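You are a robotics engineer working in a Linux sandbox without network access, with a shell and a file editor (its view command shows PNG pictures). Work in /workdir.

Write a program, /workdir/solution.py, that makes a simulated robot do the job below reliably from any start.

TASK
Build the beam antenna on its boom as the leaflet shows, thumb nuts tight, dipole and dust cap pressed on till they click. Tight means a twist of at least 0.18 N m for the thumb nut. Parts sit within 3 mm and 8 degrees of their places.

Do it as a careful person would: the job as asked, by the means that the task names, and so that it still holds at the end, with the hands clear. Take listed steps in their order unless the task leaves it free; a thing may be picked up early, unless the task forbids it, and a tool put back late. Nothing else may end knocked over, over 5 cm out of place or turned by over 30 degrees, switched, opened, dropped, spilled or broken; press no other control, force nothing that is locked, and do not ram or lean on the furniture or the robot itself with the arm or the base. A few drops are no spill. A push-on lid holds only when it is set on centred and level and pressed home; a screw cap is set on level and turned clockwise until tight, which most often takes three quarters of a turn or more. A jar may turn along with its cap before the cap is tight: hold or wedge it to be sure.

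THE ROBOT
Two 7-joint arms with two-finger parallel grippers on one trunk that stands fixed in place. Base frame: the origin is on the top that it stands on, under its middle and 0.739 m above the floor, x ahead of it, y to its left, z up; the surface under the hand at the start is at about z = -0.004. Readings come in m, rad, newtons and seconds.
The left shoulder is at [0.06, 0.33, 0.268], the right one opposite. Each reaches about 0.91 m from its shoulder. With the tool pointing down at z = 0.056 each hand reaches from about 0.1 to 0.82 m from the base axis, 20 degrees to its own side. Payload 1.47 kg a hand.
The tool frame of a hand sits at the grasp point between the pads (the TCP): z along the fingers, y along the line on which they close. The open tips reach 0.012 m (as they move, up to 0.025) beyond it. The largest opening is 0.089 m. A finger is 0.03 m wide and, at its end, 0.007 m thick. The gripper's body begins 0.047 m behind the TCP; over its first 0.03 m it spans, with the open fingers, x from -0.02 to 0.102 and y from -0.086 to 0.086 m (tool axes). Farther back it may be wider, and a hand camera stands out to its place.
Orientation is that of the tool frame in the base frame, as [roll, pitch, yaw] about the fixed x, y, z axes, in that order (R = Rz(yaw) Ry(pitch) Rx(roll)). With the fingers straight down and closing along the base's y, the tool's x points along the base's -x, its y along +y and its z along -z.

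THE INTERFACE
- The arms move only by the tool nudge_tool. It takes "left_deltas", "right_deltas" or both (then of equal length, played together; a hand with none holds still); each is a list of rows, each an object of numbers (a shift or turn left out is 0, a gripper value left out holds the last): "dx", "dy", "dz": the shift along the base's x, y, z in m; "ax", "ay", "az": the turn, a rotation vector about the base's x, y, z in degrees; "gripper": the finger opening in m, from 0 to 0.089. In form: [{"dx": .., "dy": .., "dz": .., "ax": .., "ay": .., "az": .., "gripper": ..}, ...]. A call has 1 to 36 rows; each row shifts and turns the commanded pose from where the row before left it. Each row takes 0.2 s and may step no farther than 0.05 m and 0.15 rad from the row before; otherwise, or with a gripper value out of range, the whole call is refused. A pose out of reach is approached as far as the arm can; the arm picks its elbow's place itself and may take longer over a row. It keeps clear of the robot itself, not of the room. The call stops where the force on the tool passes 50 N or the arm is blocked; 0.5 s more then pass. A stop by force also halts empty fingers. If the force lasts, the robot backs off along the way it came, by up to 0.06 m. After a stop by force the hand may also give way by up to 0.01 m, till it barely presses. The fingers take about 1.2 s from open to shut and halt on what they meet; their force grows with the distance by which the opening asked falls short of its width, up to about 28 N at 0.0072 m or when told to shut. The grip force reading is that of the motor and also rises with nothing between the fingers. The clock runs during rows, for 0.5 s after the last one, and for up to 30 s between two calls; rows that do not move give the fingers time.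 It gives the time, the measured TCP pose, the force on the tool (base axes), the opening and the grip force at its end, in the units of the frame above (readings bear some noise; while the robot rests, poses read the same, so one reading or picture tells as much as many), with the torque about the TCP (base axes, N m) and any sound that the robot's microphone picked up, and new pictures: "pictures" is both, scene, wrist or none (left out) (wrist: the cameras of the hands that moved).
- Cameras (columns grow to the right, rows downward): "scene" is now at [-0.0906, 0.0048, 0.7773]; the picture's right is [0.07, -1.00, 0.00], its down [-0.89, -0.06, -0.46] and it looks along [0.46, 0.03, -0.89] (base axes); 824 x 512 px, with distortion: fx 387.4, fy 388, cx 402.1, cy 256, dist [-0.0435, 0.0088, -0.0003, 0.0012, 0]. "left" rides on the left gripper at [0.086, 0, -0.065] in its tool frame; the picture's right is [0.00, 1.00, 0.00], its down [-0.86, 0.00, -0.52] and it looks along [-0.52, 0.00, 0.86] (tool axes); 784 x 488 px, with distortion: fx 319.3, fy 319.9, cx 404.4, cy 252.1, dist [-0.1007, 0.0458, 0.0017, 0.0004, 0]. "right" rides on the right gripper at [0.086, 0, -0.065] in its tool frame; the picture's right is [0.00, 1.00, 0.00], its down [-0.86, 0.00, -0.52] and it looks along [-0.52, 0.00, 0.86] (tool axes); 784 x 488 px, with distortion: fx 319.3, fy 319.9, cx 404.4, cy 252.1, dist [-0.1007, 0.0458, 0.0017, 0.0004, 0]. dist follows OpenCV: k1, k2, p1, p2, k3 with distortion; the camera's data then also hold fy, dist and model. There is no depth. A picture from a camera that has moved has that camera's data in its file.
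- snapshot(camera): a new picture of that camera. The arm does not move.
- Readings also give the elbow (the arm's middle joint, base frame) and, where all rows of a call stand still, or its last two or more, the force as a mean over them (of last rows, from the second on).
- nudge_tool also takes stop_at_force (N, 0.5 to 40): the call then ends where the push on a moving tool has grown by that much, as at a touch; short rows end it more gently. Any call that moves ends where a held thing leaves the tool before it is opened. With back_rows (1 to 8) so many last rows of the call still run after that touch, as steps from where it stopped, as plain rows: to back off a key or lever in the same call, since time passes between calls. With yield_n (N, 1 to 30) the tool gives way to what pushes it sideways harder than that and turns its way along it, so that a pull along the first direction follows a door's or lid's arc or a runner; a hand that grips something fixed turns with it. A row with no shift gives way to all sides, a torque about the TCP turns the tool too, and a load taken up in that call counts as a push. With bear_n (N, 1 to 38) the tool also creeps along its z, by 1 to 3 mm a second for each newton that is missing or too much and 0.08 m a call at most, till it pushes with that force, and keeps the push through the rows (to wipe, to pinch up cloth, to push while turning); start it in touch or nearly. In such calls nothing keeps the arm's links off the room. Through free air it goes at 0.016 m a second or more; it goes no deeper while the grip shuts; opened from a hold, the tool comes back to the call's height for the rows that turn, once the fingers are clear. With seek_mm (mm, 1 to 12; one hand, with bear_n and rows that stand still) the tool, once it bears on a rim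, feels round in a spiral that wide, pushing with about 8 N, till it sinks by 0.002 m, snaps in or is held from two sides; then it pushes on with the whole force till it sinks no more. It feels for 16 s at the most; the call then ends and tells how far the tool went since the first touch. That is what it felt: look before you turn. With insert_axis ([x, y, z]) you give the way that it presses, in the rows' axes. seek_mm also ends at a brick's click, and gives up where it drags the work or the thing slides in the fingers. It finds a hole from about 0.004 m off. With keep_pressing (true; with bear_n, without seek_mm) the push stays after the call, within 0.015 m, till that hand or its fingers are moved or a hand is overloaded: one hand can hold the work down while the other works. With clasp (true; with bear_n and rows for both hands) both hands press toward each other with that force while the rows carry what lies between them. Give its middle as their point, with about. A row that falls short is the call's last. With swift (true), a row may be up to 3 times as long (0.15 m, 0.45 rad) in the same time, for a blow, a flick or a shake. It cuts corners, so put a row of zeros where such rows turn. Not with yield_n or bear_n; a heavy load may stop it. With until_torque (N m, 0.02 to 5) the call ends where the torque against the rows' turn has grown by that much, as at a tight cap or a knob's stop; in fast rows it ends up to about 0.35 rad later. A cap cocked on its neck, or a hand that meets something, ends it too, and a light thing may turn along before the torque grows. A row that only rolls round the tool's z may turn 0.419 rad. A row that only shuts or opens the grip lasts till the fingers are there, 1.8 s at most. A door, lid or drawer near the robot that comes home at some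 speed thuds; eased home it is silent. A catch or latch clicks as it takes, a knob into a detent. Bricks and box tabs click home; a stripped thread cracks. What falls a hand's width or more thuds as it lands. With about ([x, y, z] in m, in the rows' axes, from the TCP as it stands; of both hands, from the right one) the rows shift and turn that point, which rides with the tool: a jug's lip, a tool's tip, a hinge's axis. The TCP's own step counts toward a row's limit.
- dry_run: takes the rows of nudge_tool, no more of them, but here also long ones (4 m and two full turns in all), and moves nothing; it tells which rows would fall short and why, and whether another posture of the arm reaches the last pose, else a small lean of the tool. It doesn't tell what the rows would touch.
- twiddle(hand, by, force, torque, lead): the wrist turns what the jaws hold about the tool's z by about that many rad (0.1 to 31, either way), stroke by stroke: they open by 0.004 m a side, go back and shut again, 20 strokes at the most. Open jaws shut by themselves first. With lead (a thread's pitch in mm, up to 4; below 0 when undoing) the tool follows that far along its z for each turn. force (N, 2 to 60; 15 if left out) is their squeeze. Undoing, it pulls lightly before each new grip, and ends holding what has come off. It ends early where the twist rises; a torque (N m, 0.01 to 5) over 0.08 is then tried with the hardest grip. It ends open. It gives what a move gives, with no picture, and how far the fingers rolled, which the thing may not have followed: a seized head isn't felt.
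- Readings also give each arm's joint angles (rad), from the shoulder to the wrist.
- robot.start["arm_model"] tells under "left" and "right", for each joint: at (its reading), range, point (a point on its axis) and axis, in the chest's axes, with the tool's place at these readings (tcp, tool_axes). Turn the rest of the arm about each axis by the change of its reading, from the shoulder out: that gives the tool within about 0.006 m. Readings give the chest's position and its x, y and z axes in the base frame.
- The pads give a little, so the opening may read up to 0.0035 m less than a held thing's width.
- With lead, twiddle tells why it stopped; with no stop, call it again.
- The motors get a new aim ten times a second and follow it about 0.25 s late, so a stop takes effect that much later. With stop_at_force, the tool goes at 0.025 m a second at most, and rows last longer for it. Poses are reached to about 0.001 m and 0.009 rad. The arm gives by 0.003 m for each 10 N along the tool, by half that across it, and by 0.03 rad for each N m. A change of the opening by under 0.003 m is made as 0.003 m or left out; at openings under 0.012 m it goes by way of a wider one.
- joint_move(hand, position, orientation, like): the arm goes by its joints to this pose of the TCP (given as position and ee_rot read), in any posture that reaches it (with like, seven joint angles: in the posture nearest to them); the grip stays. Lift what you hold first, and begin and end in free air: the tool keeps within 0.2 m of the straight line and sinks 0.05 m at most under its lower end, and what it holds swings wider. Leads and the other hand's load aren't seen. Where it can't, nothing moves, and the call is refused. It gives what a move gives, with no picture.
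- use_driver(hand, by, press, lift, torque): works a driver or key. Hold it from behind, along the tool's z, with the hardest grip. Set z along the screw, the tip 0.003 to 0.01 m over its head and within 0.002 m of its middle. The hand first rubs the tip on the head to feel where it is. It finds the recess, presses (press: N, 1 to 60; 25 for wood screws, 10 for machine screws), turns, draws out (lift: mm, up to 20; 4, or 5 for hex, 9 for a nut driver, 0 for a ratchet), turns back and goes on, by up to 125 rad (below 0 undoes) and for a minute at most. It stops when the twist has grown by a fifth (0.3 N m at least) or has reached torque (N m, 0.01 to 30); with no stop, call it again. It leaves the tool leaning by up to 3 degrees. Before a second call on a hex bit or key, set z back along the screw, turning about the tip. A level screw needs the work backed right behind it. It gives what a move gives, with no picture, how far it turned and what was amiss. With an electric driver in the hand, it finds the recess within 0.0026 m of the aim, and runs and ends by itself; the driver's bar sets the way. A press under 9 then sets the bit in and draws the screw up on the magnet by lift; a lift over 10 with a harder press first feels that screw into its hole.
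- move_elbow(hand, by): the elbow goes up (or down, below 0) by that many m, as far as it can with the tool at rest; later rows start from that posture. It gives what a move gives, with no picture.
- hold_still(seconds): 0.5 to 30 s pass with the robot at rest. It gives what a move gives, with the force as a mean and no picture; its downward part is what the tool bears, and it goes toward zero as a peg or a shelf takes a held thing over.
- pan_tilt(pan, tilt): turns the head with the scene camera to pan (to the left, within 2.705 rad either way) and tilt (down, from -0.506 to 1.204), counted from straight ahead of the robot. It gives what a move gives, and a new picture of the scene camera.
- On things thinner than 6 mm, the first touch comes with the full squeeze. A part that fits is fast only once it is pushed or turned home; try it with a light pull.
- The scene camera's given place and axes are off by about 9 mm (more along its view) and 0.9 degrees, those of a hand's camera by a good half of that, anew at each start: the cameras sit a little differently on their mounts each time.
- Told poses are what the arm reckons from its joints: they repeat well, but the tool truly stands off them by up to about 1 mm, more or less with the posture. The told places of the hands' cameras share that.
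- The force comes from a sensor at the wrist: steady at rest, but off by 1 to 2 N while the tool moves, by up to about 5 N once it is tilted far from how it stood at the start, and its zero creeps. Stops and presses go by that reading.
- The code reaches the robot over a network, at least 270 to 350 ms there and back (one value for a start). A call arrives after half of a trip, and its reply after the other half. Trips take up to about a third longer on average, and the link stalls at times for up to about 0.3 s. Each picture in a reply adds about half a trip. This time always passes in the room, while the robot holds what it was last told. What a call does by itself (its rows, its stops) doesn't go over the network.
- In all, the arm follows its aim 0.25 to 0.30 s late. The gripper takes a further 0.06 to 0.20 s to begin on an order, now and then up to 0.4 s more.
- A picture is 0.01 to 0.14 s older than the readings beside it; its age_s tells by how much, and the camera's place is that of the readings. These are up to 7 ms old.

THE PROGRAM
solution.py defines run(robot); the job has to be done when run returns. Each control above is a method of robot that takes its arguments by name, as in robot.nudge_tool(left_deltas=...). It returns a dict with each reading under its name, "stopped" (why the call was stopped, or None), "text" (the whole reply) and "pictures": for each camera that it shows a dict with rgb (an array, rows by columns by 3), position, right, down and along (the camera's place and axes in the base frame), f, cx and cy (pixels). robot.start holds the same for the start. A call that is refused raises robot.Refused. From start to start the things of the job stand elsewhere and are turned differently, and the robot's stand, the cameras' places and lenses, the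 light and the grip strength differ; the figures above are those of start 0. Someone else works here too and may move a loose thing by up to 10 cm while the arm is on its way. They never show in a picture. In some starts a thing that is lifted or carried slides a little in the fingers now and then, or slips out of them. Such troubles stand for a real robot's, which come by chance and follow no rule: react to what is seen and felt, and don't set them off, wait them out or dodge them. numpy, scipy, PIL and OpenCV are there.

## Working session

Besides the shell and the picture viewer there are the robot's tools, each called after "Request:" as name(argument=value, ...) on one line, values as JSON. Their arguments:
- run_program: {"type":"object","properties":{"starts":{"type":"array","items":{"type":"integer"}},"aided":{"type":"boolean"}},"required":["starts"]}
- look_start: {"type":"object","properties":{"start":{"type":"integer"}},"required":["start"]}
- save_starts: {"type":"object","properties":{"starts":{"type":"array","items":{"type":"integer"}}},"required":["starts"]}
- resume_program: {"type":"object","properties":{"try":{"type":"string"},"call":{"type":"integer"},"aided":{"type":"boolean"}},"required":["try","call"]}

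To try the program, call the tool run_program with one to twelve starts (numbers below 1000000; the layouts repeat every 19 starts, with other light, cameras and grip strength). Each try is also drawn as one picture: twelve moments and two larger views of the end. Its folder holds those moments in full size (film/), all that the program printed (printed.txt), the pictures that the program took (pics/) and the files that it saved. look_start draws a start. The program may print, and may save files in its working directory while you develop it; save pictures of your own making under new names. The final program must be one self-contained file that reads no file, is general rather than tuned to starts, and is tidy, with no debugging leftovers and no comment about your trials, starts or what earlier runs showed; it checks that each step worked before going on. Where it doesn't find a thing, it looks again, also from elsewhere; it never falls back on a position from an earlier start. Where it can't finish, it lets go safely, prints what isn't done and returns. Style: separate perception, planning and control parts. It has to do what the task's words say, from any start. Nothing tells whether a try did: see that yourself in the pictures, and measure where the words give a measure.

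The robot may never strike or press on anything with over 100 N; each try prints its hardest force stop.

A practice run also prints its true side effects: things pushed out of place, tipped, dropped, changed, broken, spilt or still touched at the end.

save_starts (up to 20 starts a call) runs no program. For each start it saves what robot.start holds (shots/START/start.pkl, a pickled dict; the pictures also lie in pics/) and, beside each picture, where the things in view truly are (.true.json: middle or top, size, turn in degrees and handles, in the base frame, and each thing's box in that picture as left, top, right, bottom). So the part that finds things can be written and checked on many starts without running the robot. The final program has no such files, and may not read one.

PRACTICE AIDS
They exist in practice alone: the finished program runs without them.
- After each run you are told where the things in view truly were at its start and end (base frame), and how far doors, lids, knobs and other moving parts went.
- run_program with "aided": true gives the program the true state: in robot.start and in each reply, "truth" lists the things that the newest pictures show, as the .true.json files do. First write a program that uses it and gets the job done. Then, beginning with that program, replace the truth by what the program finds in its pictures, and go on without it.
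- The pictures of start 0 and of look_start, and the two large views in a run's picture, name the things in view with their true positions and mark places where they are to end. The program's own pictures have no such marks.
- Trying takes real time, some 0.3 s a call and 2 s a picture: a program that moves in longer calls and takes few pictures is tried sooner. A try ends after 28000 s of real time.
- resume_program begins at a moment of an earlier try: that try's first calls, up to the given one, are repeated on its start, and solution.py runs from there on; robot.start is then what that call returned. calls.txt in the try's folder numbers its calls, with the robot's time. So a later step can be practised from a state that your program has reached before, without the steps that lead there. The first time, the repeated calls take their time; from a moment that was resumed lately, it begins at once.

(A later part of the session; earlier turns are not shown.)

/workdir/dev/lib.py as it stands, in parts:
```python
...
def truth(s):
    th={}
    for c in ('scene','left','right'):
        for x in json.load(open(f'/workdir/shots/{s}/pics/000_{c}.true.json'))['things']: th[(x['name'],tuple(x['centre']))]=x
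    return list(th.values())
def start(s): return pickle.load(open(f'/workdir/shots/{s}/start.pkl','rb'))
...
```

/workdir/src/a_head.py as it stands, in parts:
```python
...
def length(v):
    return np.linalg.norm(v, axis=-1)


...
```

```bash
cd /workdir && cat src/d_find.py src/e_arm.py
```

```text
def colour_mask(colour, relative):
    """Which pixels have a part's colour; relative is the picture divided by the bench's own colour."""
    r, g, b = np.moveaxis(relative, -1, 0)
    grey = relative.mean(-1)
    if colour == "black":
        return relative.max(-1) < 0.62
    if colour == "white":
        return (grey > 1.25) & (b > 0.7 * r)
    if colour == "brass":
        return (g > 1.3 * b) & (r > 0.95 * g) & (r < 1.5 * g) & (r > 0.85) & (b > 0.22 * r)
    if colour == "orange":
        return (r > 1.6 * g) & (g > 1.15 * b) & (r > 0.8)
    if colour == "red":
        return (r > 2.6 * g) & (r > 2.6 * b) & (r > 0.5)
    if colour == "gold":
        return (g > 2.6 * b) & (r > g) & (r < 1.8 * g) & (r > 0.7)
    if colour == "green":
        return (g > 1.6 * r) & (g > 1.3 * b) & (g > 0.4)
    return (b > 1.8 * r) & (b > 1.35 * g) & (b > 0.5)


class TopView:
    """A view redrawn from straight above, with only what lies on the open bench."""

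    CELL = 1.5 * MM

    def __init__(self, view, bench, middle=(0, 0), half=(0.62, 0.45)):
        self.view, self.height = view, bench.level + 12 * MM
        self.corner = np.subtract(middle, half)
        self.frame = bench.boom @ pose(12 * MM * Z)
        x, y = np.meshgrid(*[c + np.arange(0, 2 * h, self.CELL) for c, h in zip(self.corner, half)])
        pixels = view.project(apply(self.frame, np.stack([x, y, 0 * x], -1)).astype(np.float32))
        self.open = view.shows(pixels) & (view.sample(pixels, bench.furniture_mask(view)) == 0) & bench.holds(x, y)
        colours = view.sample(pixels)
        bare = self.open & (view.sample(pixels, view.silhouette(BOARD.pieces, bench.board)) == 0)
        self.relative = colours / np.maximum(np.median(colours[bare], 0) if bare.sum() > 500 else 110, 1)

    def spots(self, kind):
        """Patches that may be such a part, as level poses with y along the patch; the likeliest first."""
        mask = (colour_mask(kind.colour, self.relative) & self.open).astype(np.uint8)
        slim = kind in ELEMENTS or kind is NUTS
        if kind is not DIPOLES:
            mask = cv2.morphologyEx(mask, cv2.MORPH_CLOSE, brush(7 if slim else 3))
        solid = cv2.morphologyEx(mask, cv2.MORPH_OPEN, brush(3 if slim else 7))
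        size = np.sort(np.ptp(kind.shape.pieces[0], axis=0))
        usual = 1.25 * size[1] * size[2] / self.CELL ** 2
        count, labels, stats, middles = cv2.connectedComponentsWithStats(solid)
        found = []
        for i in range(1, count):
            share = stats[i, cv2.CC_STAT_AREA] / usual
            if 0.2 < share < 3.5:
                angle, line = self._longest_line(mask, middles[i])
                if not kind.long or line > 0.3:
                    place = pose([*(self.corner + middles[i] * self.CELL), 0], turn((angle - np.pi / 2) * Z))
                    found.append((abs(np.log(share)) - 3 * line * kind.long, self.frame @ place))
        return [place for _, place in sorted(found, key=lambda f: f[0])]

    def _longest_line(self, mask, middle):
        angles = np.arange(0, np.pi, 2 * DEG)
        steps = np.arange(-0.07, 0.07, self.CELL) / self.CELL
        lines = middle + steps[:, None] * np.c_[np.cos(angles), np.sin(angles)][:, None]
        filled = self.view.sample(lines, cv2.dilate(mask, brush(13)).astype(np.float32)).mean(1)
        smooth = sum(np.roll(filled, k) for k in range(-4, 5))
        return angles[smooth.argmax()], filled.max()


def brush(size):
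    return cv2.getStructuringElement(cv2.MORPH_ELLIPSE, (size, size))


def spots_near(view, bench, kind, place, within):
    """Patches of a kind around a place, the nearest first."""
    middle = apply(inverse(bench.boom), place)[:2]
    half = within + kind.shape.radius + 0.02
    spots = TopView(view, bench, middle, (half, half)).spots(kind)
    spots = [s for s in spots if length(s[:2, 3] - place[:2]) < within]
    return spots if kind.long else sorted(spots, key=lambda s: length(s[:2, 3] - place[:2]))


def meeting_point(views, points, near):
    """Where the lines of sight to the points come closest to each other."""
    normal, push = 0.003 * np.eye(3), 0.003 * near
    for view, point in zip(views, points):
        sight = unit(point - view.eye)
        across = np.eye(3) - np.outer(sight, sight)
        normal, push = normal + across, push + across @ point
    return np.linalg.solve(normal, push)


def identify(views, kind, spot):
    """The pose of the part near a spot, whichever way it lies, and how well the views bear it out."""
    tried = []
    for rest in kind.rests:
        upright = abs(rest[2, 2]) > 0.999
        if kind.long or (upright and not kind.spins):
            angles = [0]
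        else:
            angles = range(0, 180 if upright else 360, 30 if kind.spins else 45)
        for angle, slide in itertools.product(angles, (-12, 0, 12) if kind in ELEMENTS else (0,)):
            guess = spot @ pose(slide * MM * Y, turn(angle * DEG * Z) @ rest)
            place = fit_pose(views, kind.shape, guess, leeway(6, (1, 1, 15), guess[:3, :3].T), (12, 9, 6, 4))
            tried.append((support(views, kind.shape, place), place))
    tried.sort(key=lambda t: -t[0])
    places = [fit_pose(views, kind.shape, place, leeway(4, 8), (7, 5, 4, 3, 3, 2, 2)) for _, place in tried[:6]]
    merits = [support(views, kind.shape, place) for place in places]
    return places[np.argmax(merits)], max(merits)


# ======================================================================
# Planning
# ======================================================================

def chain(a, b, radius, count):
    """Balls (x, y, z, radius in mm) in a row from a to b."""
    return [[*p, radius] for p in np.linspace(a, b, count)]


# Balls that fill each link of the right arm with all joints at zero, from its shoulder.
LINK_BALLS = (
    chain((0, 0, -245), (0, 0, 0), 48, 10),
    chain((0, 30, 0), (0, 90, 0), 52, 3),
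    chain((0, 90, 45), (0, 75, 125), 42, 3) + chain((0, 35, 130), (0, 0, 150), 48, 2),
    chain((0, 0, 195), (52, 0, 293), 47, 4),
    chain((52, -45, 293), (52, -85, 293), 46, 2) + chain((35, -80, 335), (-25, -55, 410), 38, 3)
    + chain((-25, -10, 420), (-25, 0, 460), 42, 2),
    chain((-25, 0, 490), (-25, 0, 545), 40, 3) + chain((-25, 40, 570), (-25, 65, 635), 36, 3),
    chain((-25, 5, 635), (-101, 0, 625), 44, 3) + chain((-101, 0, 660), (-101, 0, 720), 41, 3),
)


def hand_balls(opening):
    """Balls that fill the gripper, in the tool's axes; the fingers' come last."""
    half, tip = opening / MM / 2, tip_reach(opening) / MM
    balls = chain((0, -14, -122), (0, 14, -122), 38, 2) + chain((0, -24, -95), (0, 24, -95), 30, 3)
    balls += chain((0, -30, -68), (0, 30, -68), 22, 3) + chain((-48, 0, -112), (-48, 0, -92), 20, 2)
    balls += [[91, 0, -73, 20], [65, 0, -90, 12], [45, 0, -102, 12]]
    for side in (1, -1):
        balls += [[0, side * (half + 28), tip - 72, 14], [0, side * (half + 13), tip - 55, 18],
                  [0, side * (half / 2 + 42), tip / 2 - 85, 12]]
    for side in (1, -1):
        balls += chain((0, side * (half + 7), tip - 14), (0, side * (half + 7), tip - 36), 7, 3)
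        for back in (3.5, 15, 30):
            balls += chain((-12, side * (half + 3.5), tip - back), (12, side * (half + 3.5), tip - back), 3.5, 3)
    return np.array(balls) * MM


FINGER_BALLS = 24


class Arm:
    """Kinematics of one arm, for many postures at once."""

    def __init__(self, model, chest):
        self.axes = unit(model["axis"])
        self.points = np.array(model["point"]) + chest
        self.tool = pose(np.array(model["tcp"]) + chest, turn(turn_vector(np.array(model["tool_axes"]).T)))
        self.low, self.high = np.array(model["range"]).T
        links = self.links(-np.array(model["at"]))[0]
        self.points = np.array([apply(link, p) for link, p in zip(links, self.points)])
        self.axes = np.array([link[:3, :3] @ a for link, a in zip(links, self.axes)])
        self.tool = links[7] @ self.tool
        self.shoulder = self.points[0]

    def links(self, postures):
        """How the base and the seven links have moved from the zero posture."""
        postures = np.atleast_2d(postures)
        moves = np.tile(np.eye(4), (len(postures), 8, 1, 1))
        turns = turn((postures[..., None] * self.axes).reshape(-1, 3)).reshape(-1, 7, 3, 3)
        moves[:, 1:, :3, :3] = turns
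        moves[:, 1:, :3, 3] = self.points - np.einsum("njab,jb->nja", turns, self.points)
        for i in range(2, 8):
            moves[:, i] = moves[:, i - 1] @ moves[:, i]
        return moves

    def tools(self, postures):
        return self.links(postures)[:, 7] @ self.tool

    def balls(self, postures, on_tool):
        """Middles, radii and link numbers of the arm's balls and of those that ride on the tool."""
        links = self.links(postures)
        frames = [links[:, i] @ pose(self.shoulder) for i in range(7)] + [links[:, 7] @ self.tool]
        mirror = np.array([1, -np.sign(self.shoulder[1]), 1, 1])
        groups = [mirror * group * MM for group in LINK_BALLS] + [on_tool]
        middles = [g[:, :3] @ f[:, :3, :3].transpose(0, 2, 1) + f[:, None, :3, 3] for f, g in zip(frames, groups)]
        return (np.concatenate(middles, 1), np.concatenate(groups)[:, 3],
                np.repeat(np.arange(8), [len(g) for g in groups]))

    def solve(self, goals, seeds, rounds=20):
        """Postures near the seeds, with joint 3 kept, for the tool poses; and which of them get there."""
        postures, free = np.array(seeds, float, ndmin=2), [0, 1, 3, 4, 5, 6]
        goals = np.broadcast_to(goals, (len(postures), 4, 4))
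        for _ in range(rounds):
            links = self.links(postures)
            tools = links[:, 7] @ self.tool
            twist = turn_vector(goals[:, :3, :3] @ tools[:, :3, :3].transpose(0, 2, 1))
            error = np.c_[goals[:, :3, 3] - tools[:, :3, 3], 0.3 * twist]
            axes = np.einsum("njab,jb->nja", links[:, :7, :3, :3], self.axes)
            points = np.einsum("njab,jb->nja", links[:, :7, :3, :3], self.points) + links[:, :7, :3, 3]
            slopes = np.concatenate([np.cross(axes, tools[:, None, :3, 3] - points), 0.3 * axes], 2)[:, free]
            step = np.linalg.solve(slopes @ slopes.transpose(0, 2, 1) + 2e-5 * np.eye(6), slopes @ error[..., None])[..., 0]
            postures[:, free] += step / np.maximum(1, np.abs(step).max(1, keepdims=True) / 0.6)
        middle = (self.low + self.high) / 2
        postures = middle + wrap(postures - middle)
        return postures, (length(error) < 0.3 * MM) & (self.room(postures) > 0.02)

    def room(self, postures):
        """How far the joints are from their ends."""
        return np.minimum(postures - self.low, self.high - postures).min(-1)

    def reach(self, goals, swivels):
        """Elbow-up postures for the tool poses, with joint 3 at the swivels."""
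        wrists = goals[:, :3, 3] - 0.2 * goals[:, :3, 2] - self.shoulder
        seeds = np.tile([0, 0, 0, 2.3, 0, 0.85, 0], (len(goals), 1))
        seeds[:, 0] = heading(wrists.T) * self.axes[0, 2] - swivels
        seeds[:, 2] = swivels
        seen = np.einsum("nab,na->nb", self.tools(seeds)[:, :3, :3], goals[:, :3, 0])
        seeds[:, 6] = heading(seen.T) * (self.axes[6] @ self.tool[:3, 2])
        return self.solve(goals, seeds)
```

```bash
cd /workdir && cat src/f_plan.py src/g_control.py dev/lib.py dev/t7.py
```

```text
def box(frame, x, y, z):
    """An obstacle with the given ranges (mm) in a frame."""
    ranges = np.array([x, y, z]) * MM
    return frame @ pose(ranges.mean(1)), np.abs(np.diff(ranges)[:, 0]) / 2


def box_corners(obstacle):
    frame, half = obstacle
    return apply(frame, block(*np.outer(half, (-1, 1))))


class Bench:
    """What is known to stand on the bench. The boom's stand is set square to the bench and the wall."""

    def __init__(self, boom, shoulders):
        self.boom, self.shoulders = boom, shoulders
        self.leaflet = self.board = self.rack = None
        self.built = []
        self.loose = []

    @property
    def level(self):
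        return self.boom[2, 3]

    @staticmethod
    def holds(x, y):
        """Whether places, in the boom's axes, lie on this job's stretch of the bench."""
        return (x > -0.53) & (x < 0.59) & (y < 0.35) & (y > -0.42)

    def stand_boxes(self):
        boxes = [box(self.boom, (-194, 194), (-10.5, 10.5), (49, BOOM_TOP)),
                 box(self.boom, (-113, 107), (-60, 60), (0, 15)),
                 box(self.boom, (-23, 17), (-20, 20), (15, 50)),
                 box(self.boom, (SOCKET_PLACE - 15, SOCKET_PLACE + 15), (-20, 20), (BOOM_TOP, SOCKET_TOP))]
        return boxes + [box(self.boom, (x - 3, x + 3), (-3, 3), (BOOM_TOP, STUD_TOP)) for x in STUD_PLACES]

    def mast_boxes(self):
        return [box(np.eye(4), (-60, 55), (-55, 55), (-10, 70)), box(np.eye(4), (-90, 75), (-28, 28), (70, 135)),
                box(np.eye(4), (-150, 25), (-25, 25), (135, 450))]

    def leaflet_boxes(self):
        if self.leaflet is None:
            return [box(self.boom, (-330, 260), (215, 360), (0, 265))]
        panel = self.leaflet @ pose(-96 * MM * Y, turn(62.1 * DEG * X))
        return [box(panel, (-211, 211), (0, 299), (-3, 2)), box(self.leaflet, (-211, 211), (-96, 97), (0, 2)),
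                box(self.leaflet, (-110, 110), (0, 97), (0, 170))]

    @staticmethod
    def part_box(kind, place):
        corners = kind.shape.corners / MM
        return box(place, *np.c_[corners.min(0), corners.max(0)])

    def obstacles(self):
        """The wall, the neighbouring jobs, the head and everything that has been found."""
        boxes = [box(self.boom, (-2000, 2000), (358, 900), (0, 2000)),
                 box(self.boom, (660, 1500), (-350, 360), (0, 200)),
                 box(self.boom, (820, 1500), (150, 360), (0, 280)),
                 box(self.boom, (-1500, -518), (-110, 140), (0, 40)),
                 box(self.boom, (-555, -515), (65, 115), (0, 92)),
                 box(self.boom, (-1500, -760), (-200, 140), (0, 100)),
                 box(self.boom, (-1500, -700), (140, 360), (0, 280)),
                 box(np.eye(4), (-170, -20), (-60, 60), (450, 860))]
        boxes += self.stand_boxes() + self.mast_boxes() + self.leaflet_boxes()
        if self.board is not None:
            boxes.append(box(self.board, (-95, 95), (-100, 100), (0, 8)))
        if self.rack is not None:
            boxes.append(box(self.rack, (-100, 100), (-60, 60), (0, 9)))
            boxes += [box(self.rack, (-100, 50), (side * 38, side * 52), (0, 18)) for side in (1, -1)]
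            boxes.append(box(self.rack, (60, 90), (-20, 20), (0, 20)))
        return boxes + [self.part_box(*part) for part in self.built + self.loose]

    def distance(self, points):
        """How far points are from the bench top and from all on it."""
        nearest = points[..., 2] - self.level
        for frame, half in self.obstacles():
            over = np.abs((points - frame[:3, 3]) @ frame[:3, :3]) - half
            outside = np.maximum(over, 0)
            depth = np.minimum(np.maximum(np.maximum(over[..., 0], over[..., 1]), over[..., 2]), 0)
            nearest = np.minimum(nearest, np.sqrt(np.einsum("...i,...i", outside, outside)) + depth)
        return nearest

    def furniture_mask(self, view):
        """Pixels that show the stand, the leaflet, what is built, or the robot's feet."""
        plates = [box(pose(s * [1, 1, 0]), (-88, 72), (-72, 72), (-6, 0)) for s in self.shoulders]
        boxes = self.stand_boxes() + self.mast_boxes() + self.leaflet_boxes() + plates
        boxes += [self.part_box(*part) for part in self.built]
        return view.silhouette([fine_edges(box_corners(b)) for b in boxes], np.eye(4), 2)

    def forget(self, kind, place, within):
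        self.loose = [(k, p) for k, p in self.loose if k is not kind or length(p[:2, 3] - place[:2]) > within]


def fine_edges(corners):
    """Points on all lines between the corners, so that a large box can be drawn through a bending lens."""
    shares = np.linspace(0, 0.5, 4)[:, None, None, None]
    return (corners * shares + corners[:, None] * (1 - shares)).reshape(-1, 3)


def tool_axes(approach, closing):
    return np.stack([np.cross(closing, approach), closing, approach], 1)


def downward(azimuth, lean=0.0):
    """Tool axes with the fingers down and the camera toward the azimuth; a lean lifts the camera."""
    return tool_axes(-Z, bearing(azimuth - np.pi / 2)) @ turn(lean * Y)


class Planner:
    """Chooses postures and ways for one arm that keep clear of the bench and of the robot."""

    def __init__(self, arm, bench, posture, opening, load, other_balls):
        self.arm, self.bench, self.posture, self.other_balls = arm, bench, posture, other_balls
        self.on_tool = np.r_[hand_balls(opening), load]
        self.delicate = FINGER_BALLS + len(load)

    def hand_gaps(self, tools):
        """Room around the gripper's body, and around its fingers and load, at the tool poses."""
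        middles = self.on_tool[:, :3] @ tools[:, :3, :3].transpose(0, 2, 1) + tools[:, None, :3, 3]
        gaps = self.bench.distance(middles) - self.on_tool[:, 3]
        return gaps[:, :-self.delicate].min(1), gaps[:, -self.delicate:].min(1)

    def gaps(self, postures):
        """Room between the arm and the bench's things, and between the arm and the robot."""
        middles, radii, links = self.arm.balls(postures, self.on_tool)
        moving = links > 2
        to_bench = (self.bench.distance(middles[:, moving]) - radii[moving] - 8 * MM * (links[moving] < 7)).min(1)
        others, other_radii = self.other_balls
        far, near = links > 4, links < 3
        return to_bench, np.minimum(
            ball_gap(middles[:, moving], radii[moving], others[None], other_radii),
            ball_gap(middles[:, far], radii[far], middles[:, near], radii[near]))

    def ranked(self, tools, costs, room=3 * MM):
        """(cost, number, posture) for those tool poses that the arm can take, the cheapest first."""
        tools, costs = np.array(tools), np.array(costs, float)
        body, fingers = self.hand_gaps(tools)
        left, found = np.flatnonzero((body > max(room, 2 * MM)) & (fingers > room)), []
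        for swivels in ((0,), (0.5, -0.5, 1.0, -1.0)):
            if len(left) == 0:
                break
            numbers, swivel = np.repeat(left, len(swivels)), np.tile(swivels, len(left))
            postures, good = self.arm.reach(tools[numbers], swivel)
            if not good.any():
                continue
            numbers, postures = numbers[good], postures[good]
            to_bench, to_robot = self.gaps(postures)
            strain = (8 * np.maximum(0.25 - self.arm.room(postures), 0) + 100 * np.maximum(0.03 - to_robot, 0)
                      + 2 * np.maximum(0.8 - postures[:, 3], 0) + 2 * np.maximum(0.4 - np.abs(postures[:, 5]), 0))
            total = (costs[numbers] + strain + 0.5 * np.abs(postures[:, 2]) + 60 * np.maximum(0.015 - body[numbers], 0)
                     + 0.1 * np.abs(postures - self.posture).max(1))
            clear = (to_bench > room) & (to_robot > 4 * MM)
            found += zip(total[clear], numbers[clear], postures[clear])
            left = np.setdiff1d(left, numbers[clear & (strain < 0.3)])
            left = left[costs[left] < min((f[0] for f in found), default=np.inf)]
        return sorted(found, key=lambda f: f[0])

    def looks(self, target, size, camera, distances, apart=()):
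        """Ranked postures from which the hand's camera has a free sight of a target, away from earlier eyes."""
        tools, costs = [], []
        for azimuth, lean, distance in itertools.product(range(0, 360, 30), (-25, -10, 5, 20), distances):
            axes = downward(azimuth * DEG, lean * DEG)
            tools.append(pose(target - axes @ apply(camera, distance * Z), axes))
            costs.append(abs(lean) / 60 + 8 * (distance - distances[0]))
        tools, costs = np.array(tools), np.array(costs)
        eyes = (tools @ camera)[:, :3, 3]
        shares = np.linspace(0.2, 0.9, 12)
        lines = target + (eyes - target)[:, None] * shares[:, None]
        free = self.bench.distance(lines)
        for shoulder in self.bench.shoulders:
            free = np.minimum(free, length((lines - shoulder)[..., :2]) - 0.05)
        costs += 300 * np.maximum(size * (1 - shares) - free, 0).max(1)
        for eye in apart:
            costs += 6 * np.maximum(0.6 - angle_between(eyes - target, eye - target), 0)
        order = np.argsort(costs)
        return [posture for _, _, posture in self.ranked(tools[order], costs[order], 12 * MM)]

    def _straight(self, a, b, ends):
        """Whether the arm can go from one posture to the other with all joints turning evenly."""
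        postures = np.linspace(a, b, int(np.abs((b - a) * [3, 3, 2, 2, 1, 1, 0.6]).max() / 0.06) + 3)
        places = self.arm.tools(postures)[:, :3, 3]
        chord = np.linspace(places[0], places[-1], len(places))
        if length(places - chord).max() > 0.17 or places[:, 2].min() < chord[:, 2].min() - 0.035:
            return False
        for gaps, at_ends, wanted in zip(self.gaps(postures), self.gaps(ends), (0.025, 0.015)):
            eased = at_ends[:, None] - 1.5 * MM + 0.04 * np.abs(postures - ends[:, None]).max(2)
            if (gaps < np.minimum(wanted, eased.min(0))).any():
                return False
        return True

    def way(self, goal):
        """Postures that lead to the goal, or None."""
        ends = np.array([self.posture, goal])
        if self._straight(*ends, ends):
            return [goal]
        stops = list(ends)
        for posture, tool in zip(ends, self.arm.tools(ends)):
            outward = unit((tool[:3, 3] - self.arm.shoulder) * [1, 1, 0])
            shifts = [-0.06 * tool[:3, 2], 0.06 * Z, 0.13 * Z, 0.22 * Z, 0.12 * (Z + outward), 0.12 * (Z - outward)]
            postures, good = self.arm.solve([shifted(tool, s) for s in shifts], [posture] * len(shifts))
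            stops += list(postures[good])
            stops += [np.array([posture[0] + posture[2], -0.5, 0, 2.35, 0, 1.3, roll]) for roll in ends[:, 6]]
        stops = np.array(stops)
        cost = np.abs((stops - stops[:, None]) * [1.5, 1.5, 1, 1, 1, 1, 0.5]).max(2) + 0.6
        frontier, reached = [(0.0, [0])], set()
        while frontier:
            frontier.sort(key=lambda f: -f[0] - cost[f[1][-1], 1] * (f[1][-1] != 1))
            spent, route = frontier.pop()
            if route[-1] in reached or (len(route) > 1 and not self._straight(*stops[route[-2:]], ends)):
                continue
            if route[-1] == 1:
                return list(stops[route[1:]])
            reached.add(route[-1])
            frontier += [(spent + cost[route[-1], i], route + [i]) for i in range(len(stops)) if i not in reached]
        return None


def ball_gap(a, a_radii, b, b_radii):
    """The least gap between two sets of balls, for each posture."""
    squares = (a * a).sum(2)[:, :, None] + (b * b).sum(2)[:, None] - 2 * a @ b.transpose(0, 2, 1)
    return (np.sqrt(np.maximum(squares, 0)) - a_radii[:, None] - b_radii).min((1, 2))


class Grip:
    """A way to hold a part: the tool's pose in the part's axes, and how far it leans from straight above."""

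    def __init__(self, tool, width, lean, cost):
        self.tool, self.width, self.lean, self.cost = tool, width, lean, cost


def grips(kind, place):
    """Ways to take a part as it lies."""
    found = []
    down = -place[2, :3]
    for (closing, width), lean in itertools.product(kind.jaws, np.arange(-165, 181, 15) * DEG):
        axes = tool_axes(-Z, closing) @ turn(lean * Y)
        slant = angle_between(axes[:, 2], down)
        if slant > 50 * DEG:
            continue
        cost = 0.5 * slant + abs(closing @ down)
        if abs(lean) < 1e-6:
            tips = kind.tips * Z
        else:
            tips = 4 * MM * axes[:, 2] + np.clip(14 * MM * np.sin(lean), -7 * MM, 7 * MM) * axes[:, 0]
            cost += 2.5 + abs(lean) + 6 * (-130 * DEG < lean < -50 * DEG)
        for back in (0, 1.5, 3, 4.5):
            tool = pose(tips - (tip_reach(width) + back * MM) * axes[:, 2], axes)
            found.append(Grip(tool, width, lean, cost + 0.1 * back ** 2))
    return found


# ======================================================================
# Control
# ======================================================================

WIDE_OPEN = 0.089


class Trouble(Exception):
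    """A step did not work out; it may be tried again."""


class Link:
    """The line to the robot, which keeps its newest readings."""

    def __init__(self, robot):
        self.robot, self.readings = robot, dict(robot.start)

    def call(self, name, **arguments):
        try:
            reply = getattr(self.robot, name)(**arguments)
        except self.robot.Refused as refusal:
            raise Trouble(f"{name} was refused: {refusal}") from refusal
        self.readings.update(reply)
        return reply

    def picture(self, camera):
        return self.call("snapshot", camera=camera)["pictures"][camera]


class Hand:
    """One arm with its gripper and camera."""

    def __init__(self, link, side):
        self.link, self.side = link, side
        self.arm = Arm(link.readings["arm_model"][side], np.array(link.readings["chest position"]))
        self.told_camera = inverse(self.pose) @ View(link.readings["pictures"][side]).told
        self.mount = np.eye(4)
        self.other = self.bench = self.boom = None
        self.kind = self.held = None

    def read(self, name):
        return np.array(self.link.readings[f"{self.side}_{name}"], float)

    @property
    def pose(self):
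        return pose(self.read("position"), Rotation.from_euler("xyz", self.read("ee_rot")).as_matrix())

    @property
    def posture(self):
        return self.read("joint angles")

    @property
    def opening(self):
        return float(self.read("opening"))

    @property
    def camera(self):
        return self.told_camera @ self.mount

    @property
    def part(self):
        """Where the held part is."""
        return self.pose @ self.held

    def load_balls(self):
        if self.kind is None:
            return np.zeros((0, 4))
        points = self.kind.shape.points
        points = apply(self.held, points[::len(points) // 40])
        return np.c_[points, np.zeros(len(points))]

    def balls(self):
        middles, radii, _ = self.arm.balls(self.posture, hand_balls(self.opening))
        return middles[0], radii

    def planner(self, opening=None, loaded=True):
        return Planner(self.arm, self.bench, self.posture, self.opening if opening is None else opening,
                       self.load_balls()[:None if loaded else 0], self.other.balls())

    def view(self):
        """A picture from the resting hand, with the robot's own parts marked as covered."""
        self.link.call("hold_still", seconds=0.5)
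        view = View(self.link.picture(self.side), self.mount)
        fingers = [corners * MM for corners, _ in finger_pieces(self.opening)]
        view.blocked = view.silhouette(fingers, self.pose, 4)
        middles, radii = self.balls()
        view.cover(middles[:18], radii[:18])
        view.cover(*self.other.balls())
        return view

    def nudge(self, rows, **options):
        return self.link.call("nudge_tool", **{self.side + "_deltas": rows}, **options)

    @staticmethod
    def rows(shift, twist=np.zeros(3), step=0.02):
        count = int(min(32, max(1, np.ceil(length(shift) / step), np.ceil(length(twist) / 0.1))))
        values = np.r_[shift, np.asarray(twist) / DEG] / count
        return [dict(zip(("dx", "dy", "dz", "ax", "ay", "az"), values.tolist()))] * count

    def offset(self, goal):
        now = self.pose
        return goal[:3, 3] - now[:3, 3], turn_vector(goal[:3, :3] @ now[:3, :3].T)

    def can_move(self, goal):
        reply = self.link.call("dry_run", **{self.side + "_deltas": self.rows(*self.offset(goal))})
        return "short" not in reply["text"]

    def move(self, goal, step=0.02, **options):
        """Straight to a pose of the tool."""
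        return self.nudge(self.rows(*self.offset(goal), step), **options)

    def shift(self, by, step=0.02, **options):
        return self.nudge(self.rows(by, step=step), **options)

    def settle(self, goal):
        """To a nearby pose, as closely as the arm's steps of a millimetre and half a degree allow."""
        for _ in range(4):
            shift, twist = self.offset(goal)
            if np.abs(shift).max() < 0.62 * MM and np.abs(twist).max() < 0.4 * DEG:
                return
            self.nudge(self.rows(np.round(shift / MM) * MM, np.round(2 * twist / DEG) * DEG / 2, 0.01) + [{}] * 2)

    def grip(self, opening):
        return self.nudge([{"gripper": float(np.clip(opening, 0, WIDE_OPEN))}])

    def release(self, opening):
        self.grip(opening)
        self.kind = self.held = None

    def travel(self, goals):
        """By the joints to the first of these postures that has a clear way."""
        for goal in goals[:5]:
            if np.abs(goal - self.posture).max() < 0.003:
                return
            way = self.planner().way(goal)
            if way is not None and all(self._joint_move(posture) for posture in way):
                return
        raise Trouble(f"the {self.side} arm has no clear way")

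    def _joint_move(self, posture):
        tool = self.arm.tools(posture)[0]
        try:
            reply = self.link.call("joint_move", hand=self.side, position=tool[:3, 3].tolist(), like=posture.tolist(),
                                   orientation=Rotation.from_matrix(tool[:3, :3]).as_euler("xyz").tolist())
        except Trouble:
            return False
        if reply["stopped"]:
            raise Trouble(f"the {self.side} arm stopped: {reply['stopped']}")
        return True

    def parked(self):
        """A posture out to the arm's own side, clear of the work and of the head camera's sight."""
        return np.array([np.sign(self.arm.shoulder[1]) * self.arm.axes[0, 2] * 1.5, -0.7, 0, 2.4, 0, 1.44, 0])

    def park(self):
        if np.abs(self.parked() - self.posture)[:6].max() > 0.15:
            self.travel([np.r_[self.parked()[:6], np.clip(self.posture[6], -1.5, 1.5)]])
import os
os.environ['OMP_NUM_THREADS']=os.environ['OPENBLAS_NUM_THREADS']='1'
import pickle,sys,glob,json,time
for f in sorted(glob.glob('/workdir/src/*.py')): exec(compile(open(f).read(),f,'exec'))
np.set_printoptions(precision=2, suppress=True, linewidth=170)
def truth(s):
    th={}
    for c in ('scene','left','right'):
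        for x in json.load(open(f'/workdir/shots/{s}/pics/000_{c}.true.json'))['things']: th[(x['name'],tuple(x['centre']))]=x
    return list(th.values())
def start(s): return pickle.load(open(f'/workdir/shots/{s}/start.pkl','rb'))
def show(p): return '[%s | %s]'%(' '.join('%.1f'%v for v in p[:3,3]*1000),' '.join('%.1f'%v for v in Rotation.from_matrix(p[:3,:3]).as_euler('xyz',degrees=True)))
def draw(v,S,place,sc=3,half=70,c=None,gamma=1,more=()):
    c=v.project(place[:3,3]) if c is None else np.array(c)
    hx,hy=(half,half) if np.isscalar(half) else half
    M=np.array([[sc,0,sc*(hx-c[0])],[0,sc,sc*(hy-c[1])]],float)
    src=(255*(v.rgb/255)**gamma).astype(np.uint8); src[...,2][v.blocked>0]=np.minimum(255,src[...,2][v.blocked>0].astype(int)+50)
    im=cv2.warpAffine(src,M,(int(2*hx*sc),int(2*hy*sc)),flags=cv2.INTER_CUBIC)
    for S,place in [(S,place),*more]:
        if S is None: continue
        e=Edges(v,S,place,3)
        for p,m,s in zip(e.pixels,e.miss,e.strength):
            cv2.circle(im,tuple(np.round(M@np.r_[p,1]).astype(int)),1,(0,255,0) if s>0.5 and abs(m)<1 else (255,0,0),-1)
    return im
def save(rows,name='v'):
    R=[]
    for r in rows:
        h=max(i.shape[0] for i in r); R.append(np.hstack([np.pad(i,((0,h-i.shape[0]+2),(0,2),(0,0))) for i in r]))
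    w=max(i.shape[1] for i in R)
    cv2.imwrite(f'/workdir/pics/{name}.png',np.vstack([np.pad(i,((0,0),(0,w-i.shape[1]),(0,0))) for i in R])[...,::-1])
def grid(ims,n): return [ims[i:i+n] for i in range(0,len(ims),n)]
from lib import *
KINDS={'element saddle':SADDLES,'thumb nut':NUTS,'dust cap':CAPS,'loop dipole':DIPOLES,**{k.name:k for k in ELEMENTS}}
class Fake:
    def __init__(s,st): s.start=st
def setup(s):
    st=start(s);link=Link(Fake(st));H=[Hand(link,x) for x in('left','right')];H[0].other,H[1].other=H[1],H[0]
    v=View(st['pictures']['scene'])
    for h in H: v.cover(*h.balls())
    b=Bench(find_boom(v),[h.arm.shoulder for h in H])
    T=[x for x in truth(s) if x['name']=='antenna boom']
    if T:
        b.boom=pose([*T[0]['centre'][:2],T[0]['foot_top_z'][0]],turn(T[0]['yaw']*DEG*Z)); level_on_boom(v,b.boom)
    b.leaflet=find_flat(v,LEAFLET,b.boom@pose([-0.02,0.24,0]),(0.06,0.15))
    b.board=find_flat(v,BOARD,b.boom@pose([0.33,0.02,0]),(0.12,0.12))
    for h in H: h.bench=b
    return v,b,H
if __name__=='__main__':
  ims=[]
  for s in range(19):
    v,b,H=setup(s);t=time.time()
    tv=TopView(v,b);out=[]
    for n,k in KINDS.items():
        sp=tv.spots(k);T=[x for x in truth(s) if x['name']==n]
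        d=np.array([[length(p[:2,3]-x['centre'][:2]) for x in T] for p in sp]).reshape(len(sp),len(T))
        miss=[x['centre'][:2] for j,x in enumerate(T) if not len(sp) or d[:,j].min()>0.03]
        extra=[(i,p[:2,3].round(2).tolist()) for i,p in enumerate(sp) if not T or d[i].min()>0.03]
        if miss: out.append(f'{k.name} MISS {miss}')
        if extra: out.append(f'{k.name} extra {extra}')
    print(s,'%.1fs'%(time.time()-t),'; '.join(out))
    if s in (0,3,13,18): ims.append((np.clip(tv.relative*110,0,255)*(0.5+0.5*tv.open[...,None])).astype(np.uint8)[::-1,:800])
  save(grid(ims,2))
```

View /workdir/start0/pics/000_scene.png

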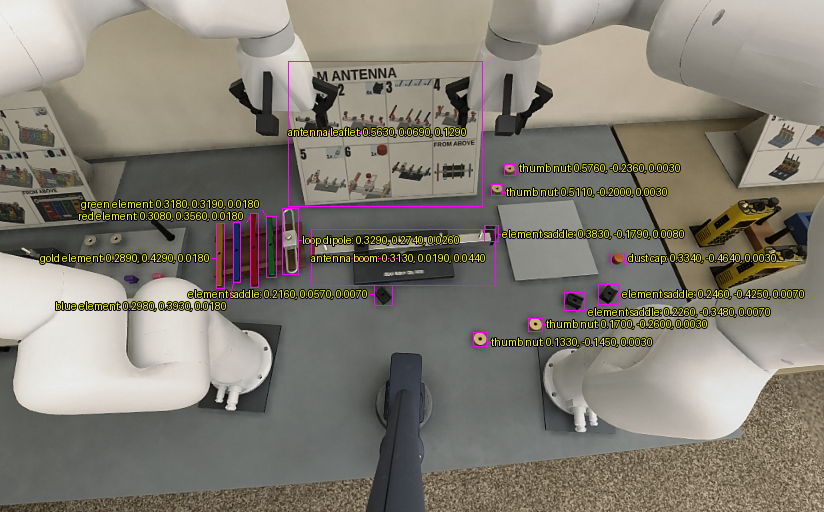

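```bash
cd /workdir && python -c "
import sys; sys.path.insert(0,'dev')
from lib import *
for x in truth(0): print(x)
" | cut -c1-330; ls runs/*; cat dev/mont.py
```

```text
{'name': 'element saddle', 'centre': [0.216, 0.057, 0.007], 'size': [0.024, 0.03, 0.022], 'yaw': 132.0, 'tilt': 0, 'foot_top_z': [-0.004, 0.017]}
{'name': 'red element', 'centre': [0.308, 0.356, 0.018], 'size': [0.012, 0.186, 0.008], 'yaw': -75.0, 'tilt': 0, 'foot_top_z': [0.014, 0.022]}
{'name': 'element saddle', 'centre': [0.383, -0.179, 0.008], 'size': [0.024, 0.03, 0.022], 'yaw': 66.0, 'tilt': 90, 'foot_top_z': [-0.004, 0.02], 'box': [337, 86, 369, 125]}
{'name': 'gold element', 'centre': [0.289, 0.429, 0.018], 'size': [0.012, 0.16, 0.008], 'yaw': -75.0, 'tilt': 0, 'foot_top_z': [0.014, 0.022]}
{'name': 'element saddle', 'centre': [0.246, -0.425, 0.007], 'size': [0.024, 0.03, 0.022], 'yaw': -128.0, 'tilt': 0, 'foot_top_z': [-0.004, 0.017]}
{'name': 'green element', 'centre': [0.318, 0.319, 0.018], 'size': [0.012, 0.153, 0.008], 'yaw': -75.0, 'tilt': 0, 'foot_top_z': [0.014, 0.022]}
{'name': 'element saddle', 'centre': [0.226, -0.348, 0.007], 'size': [0.024, 0.03, 0.022], 'yaw': -26.0, 'tilt': 0, 'foot_top_z': [-0.004, 0.017]}
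{'name': 'blue element', 'centre': [0.298, 0.393, 0.018], 'size': [0.012, 0.146, 0.008], 'yaw': -75.0, 'tilt': 0, 'foot_top_z': [0.014, 0.022]}
{'name': 'thumb nut', 'centre': [0.133, -0.145, 0.003], 'size': [0.026, 0.026, 0.014], 'yaw': 118.0, 'tilt': 0, 'foot_top_z': [-0.004, 0.01]}
{'name': 'thumb nut', 'centre': [0.17, -0.26, 0.003], 'size': [0.026, 0.026, 0.014], 'yaw': 101.0, 'tilt': 0, 'foot_top_z': [-0.004, 0.01]}
{'name': 'thumb nut', 'centre': [0.576, -0.236, 0.003], 'size': [0.026, 0.026, 0.014], 'yaw': 118.0, 'tilt': 0, 'foot_top_z': [-0.004, 0.01], 'box': [309, 261, 332, 282]}
{'name': 'thumb nut', 'centre': [0.511, -0.2, 0.003], 'size': [0.026, 0.026, 0.014], 'yaw': 178.0, 'tilt': 0, 'foot_top_z': [-0.004, 0.01], 'box': [332, 213, 356, 236]}
{'name': 'loop dipole', 'centre': [0.329, 0.274, 0.026], 'size': [0.03, 0.172, 0.039], 'yaw': -75.0, 'tilt': 0, 'foot_top_z': [0.007, 0.046]}
{'name': 'dust cap', 'centre': [0.334, -0.464, 0.003], 'size': [0.021, 0.021, 0.015], 'yaw': -11.0, 'tilt': 0, 'foot_top_z': [-0.004, 0.011], 'box': [4, 26, 60, 62]}
{'name': 'antenna leaflet', 'centre': [0.563, 0.069, 0.129], 'size': [0.42, 0.193, 0.265], 'yaw': -83.0, 'tilt': 0, 'foot_top_z': [-0.004, 0.261], 'box': [386, 165, 859, 537]}
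{'name': 'antenna boom', 'centre': [0.313, 0.019, 0.044], 'size': [0.387, 0.12, 0.096], 'yaw': -82.0, 'tilt': 0, 'foot_top_z': [-0.004, 0.092], 'box': [345, -28, 856, 111]}
runs/002_start0:
calls.txt
film
film.png
log.pkl
pics
printed.txt
solution.py

runs/003_start9:
calls.txt
film
film.png
log.pkl
pics
printed.txt
solution.py

runs/004_start28:
calls.txt
film
film.png
log.pkl
pics
printed.txt
solution.py

runs/004_start9:
calls.txt
film
film.png
log.pkl
pics
printed.txt
solution.py

runs/005_start0:
calls.txt
film
film.png
log.pkl
pics
printed.txt
solution.py

runs/006_start0:
calls.txt
film
film.png
pics
printed.txt
solution.py
import sys, glob
from PIL import Image, ImageDraw
# usage: mont.py dir cols scale rot ids...
import os
if os.path.exists('/workdir/pics/v.png'): os.remove('/workdir/pics/v.png')
d, cols, sc, rot = sys.argv[1], int(sys.argv[2]), float(sys.argv[3]), int(sys.argv[4])
d = glob.glob(f'/workdir/runs/{d}*')[0]
ims=[]
for i in sys.argv[5:]:
    crop=None
    if ':' in i: i,c=i.split(':'); crop=tuple(map(int,c.split(',')))
    f = glob.glob(f'{d}/pics/{int(i):03d}_*.png') if i.isdigit() else glob.glob(f'{d}/{i}')
    im=Image.open(f[0]).convert('RGB')
    if crop: im=im.crop(crop)
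    im=im.rotate(rot); im=im.resize((int(im.width*sc),int(im.height*sc)),Image.LANCZOS)
    ImageDraw.Draw(im).text((4,4),i,fill=(255,255,0))
    ims.append(im)
w=max(i.width for i in ims);h=max(i.height for i in ims)
o=Image.new('RGB',(w*cols,h*((len(ims)+cols-1)//cols)))
for k,i in enumerate(ims): o.paste(i,((k%cols)*w,(k//cols)*h))
o.save('/workdir/pics/v.png')
```

```bash
cd /workdir && ls runs/004_start9/pics | head -8; head -12 runs/004_start9/calls.txt | cut -c1-200; python - <<'E'
import sys; sys.path.insert(0,'dev')
from lib import *
import collections
c=collections.Counter()
for s in range(19):
    for x in truth(s): c[(x['name'],tuple(x['size']))]+=1
print(c)
st=start(0); print(st['arm_model']['right']['range'], st['arm_model']['left']['range']); print([k for k in st if k!='pictures'])
# nearest-neighbour spacing of small parts
for s in range(19):
    P=np.array([x['centre'] for x in truth(s) if x['name'] in('element saddle','thumb nut','dust cap')])
    d=length(P[:,None]-P)+np.eye(len(P)); print(s,len(P),int(d.min()*1000),[ (x['tilt']) for x in truth(s) if x['name']=='loop dipole'],end=' | ')
E
```

```text
000_left.json
000_left.png
000_right.json
000_right.png
000_scene.json
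000_scene.png
005_right.json
005_right.png
1 2.6 s joint_move
2 5.0 s joint_move
3 6.4 s hold_still
4 6.7 s snapshot
5 8.3 s joint_move
6 9.7 s hold_still
7 10.1 s snapshot
8 12.6 s joint_move
9 13.9 s hold_still
10 14.2 s snapshot
11 16.3 s joint_move
12 17.6 s hold_still
Counter({('element saddle', (0.024, 0.03, 0.022)): 75, ('thumb nut', (0.026, 0.026, 0.014)): 74, ('red element', (0.012, 0.186, 0.008)): 19, ('gold element', (0.012, 0.16, 0.008)): 19, ('green element', (0.012, 0.153, 0.008)): 19, ('blue element', (0.012, 0.146, 0.008)): 19, ('loop dipole', (0.03, 0.172, 0.039)): 19, ('dust cap', (0.021, 0.021, 0.015)): 19, ('antenna leaflet', (0.42, 0.193, 0.265)): 16, ('antenna boom', (0.387, 0.12, 0.096)): 16, ('parts board', (0.19, 0.2, 0.008)): 4, ('element rest', (0.2, 0.12, 0.02)): 2, ('repeater antenna', (0.016, 0.016, 0.085)): 2, ('pink channel crystal', (0.02, 0.011, 0.032)): 1})
[[-3.05433, 3.05433], [-2.02458, 2.05949], [-3.05433, 3.05433], [-0.05236, 3.15905], [-3.05433, 3.05433], [-1.65806, 3.10669], [-3.05433, 3.05433]] [[-3.05433, 3.05433], [-2.02458, 2.05949], [-3.05433, 3.05433], [-0.05236, 3.15905], [-3.05433, 3.05433], [-1.65806, 3.10669], [-3.05433, 3.05433]]
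['stopped', 'text', 'time_s', 'left_position', 'left_ee_rot', 'left_force', 'left_wrist_torque', 'left_opening', 'left_finger_force', 'left_joint angles', 'left_elbow', 'right_position', 'right_ee_rot', 'right_force', 'right_wrist_torque', 'right_opening', 'right_finger_force', 'right_joint angles', 'right_elbow', 'chest position', 'chest axes', 'head pan, tilt', 'arm_model']
0 9 74 [0] | 1 9 61 [90] | 2 9 101 [0] | 3 9 51 [90] | 4 9 49 [90] | 5 9 66 [90] | 6 9 59 [0] | 7 9 66 [0] | 8 9 94 [91] | 9 9 53 [90] | 10 9 71 [0] | 11 9 96 [0] | 12 9 47 [0] | 13 9 52 [0] | 14 8 56 [0] | 15 8 89 [0] | 16 8 59 [0] | 17 9 77 [90] | 18 9 82 [90] | 
```

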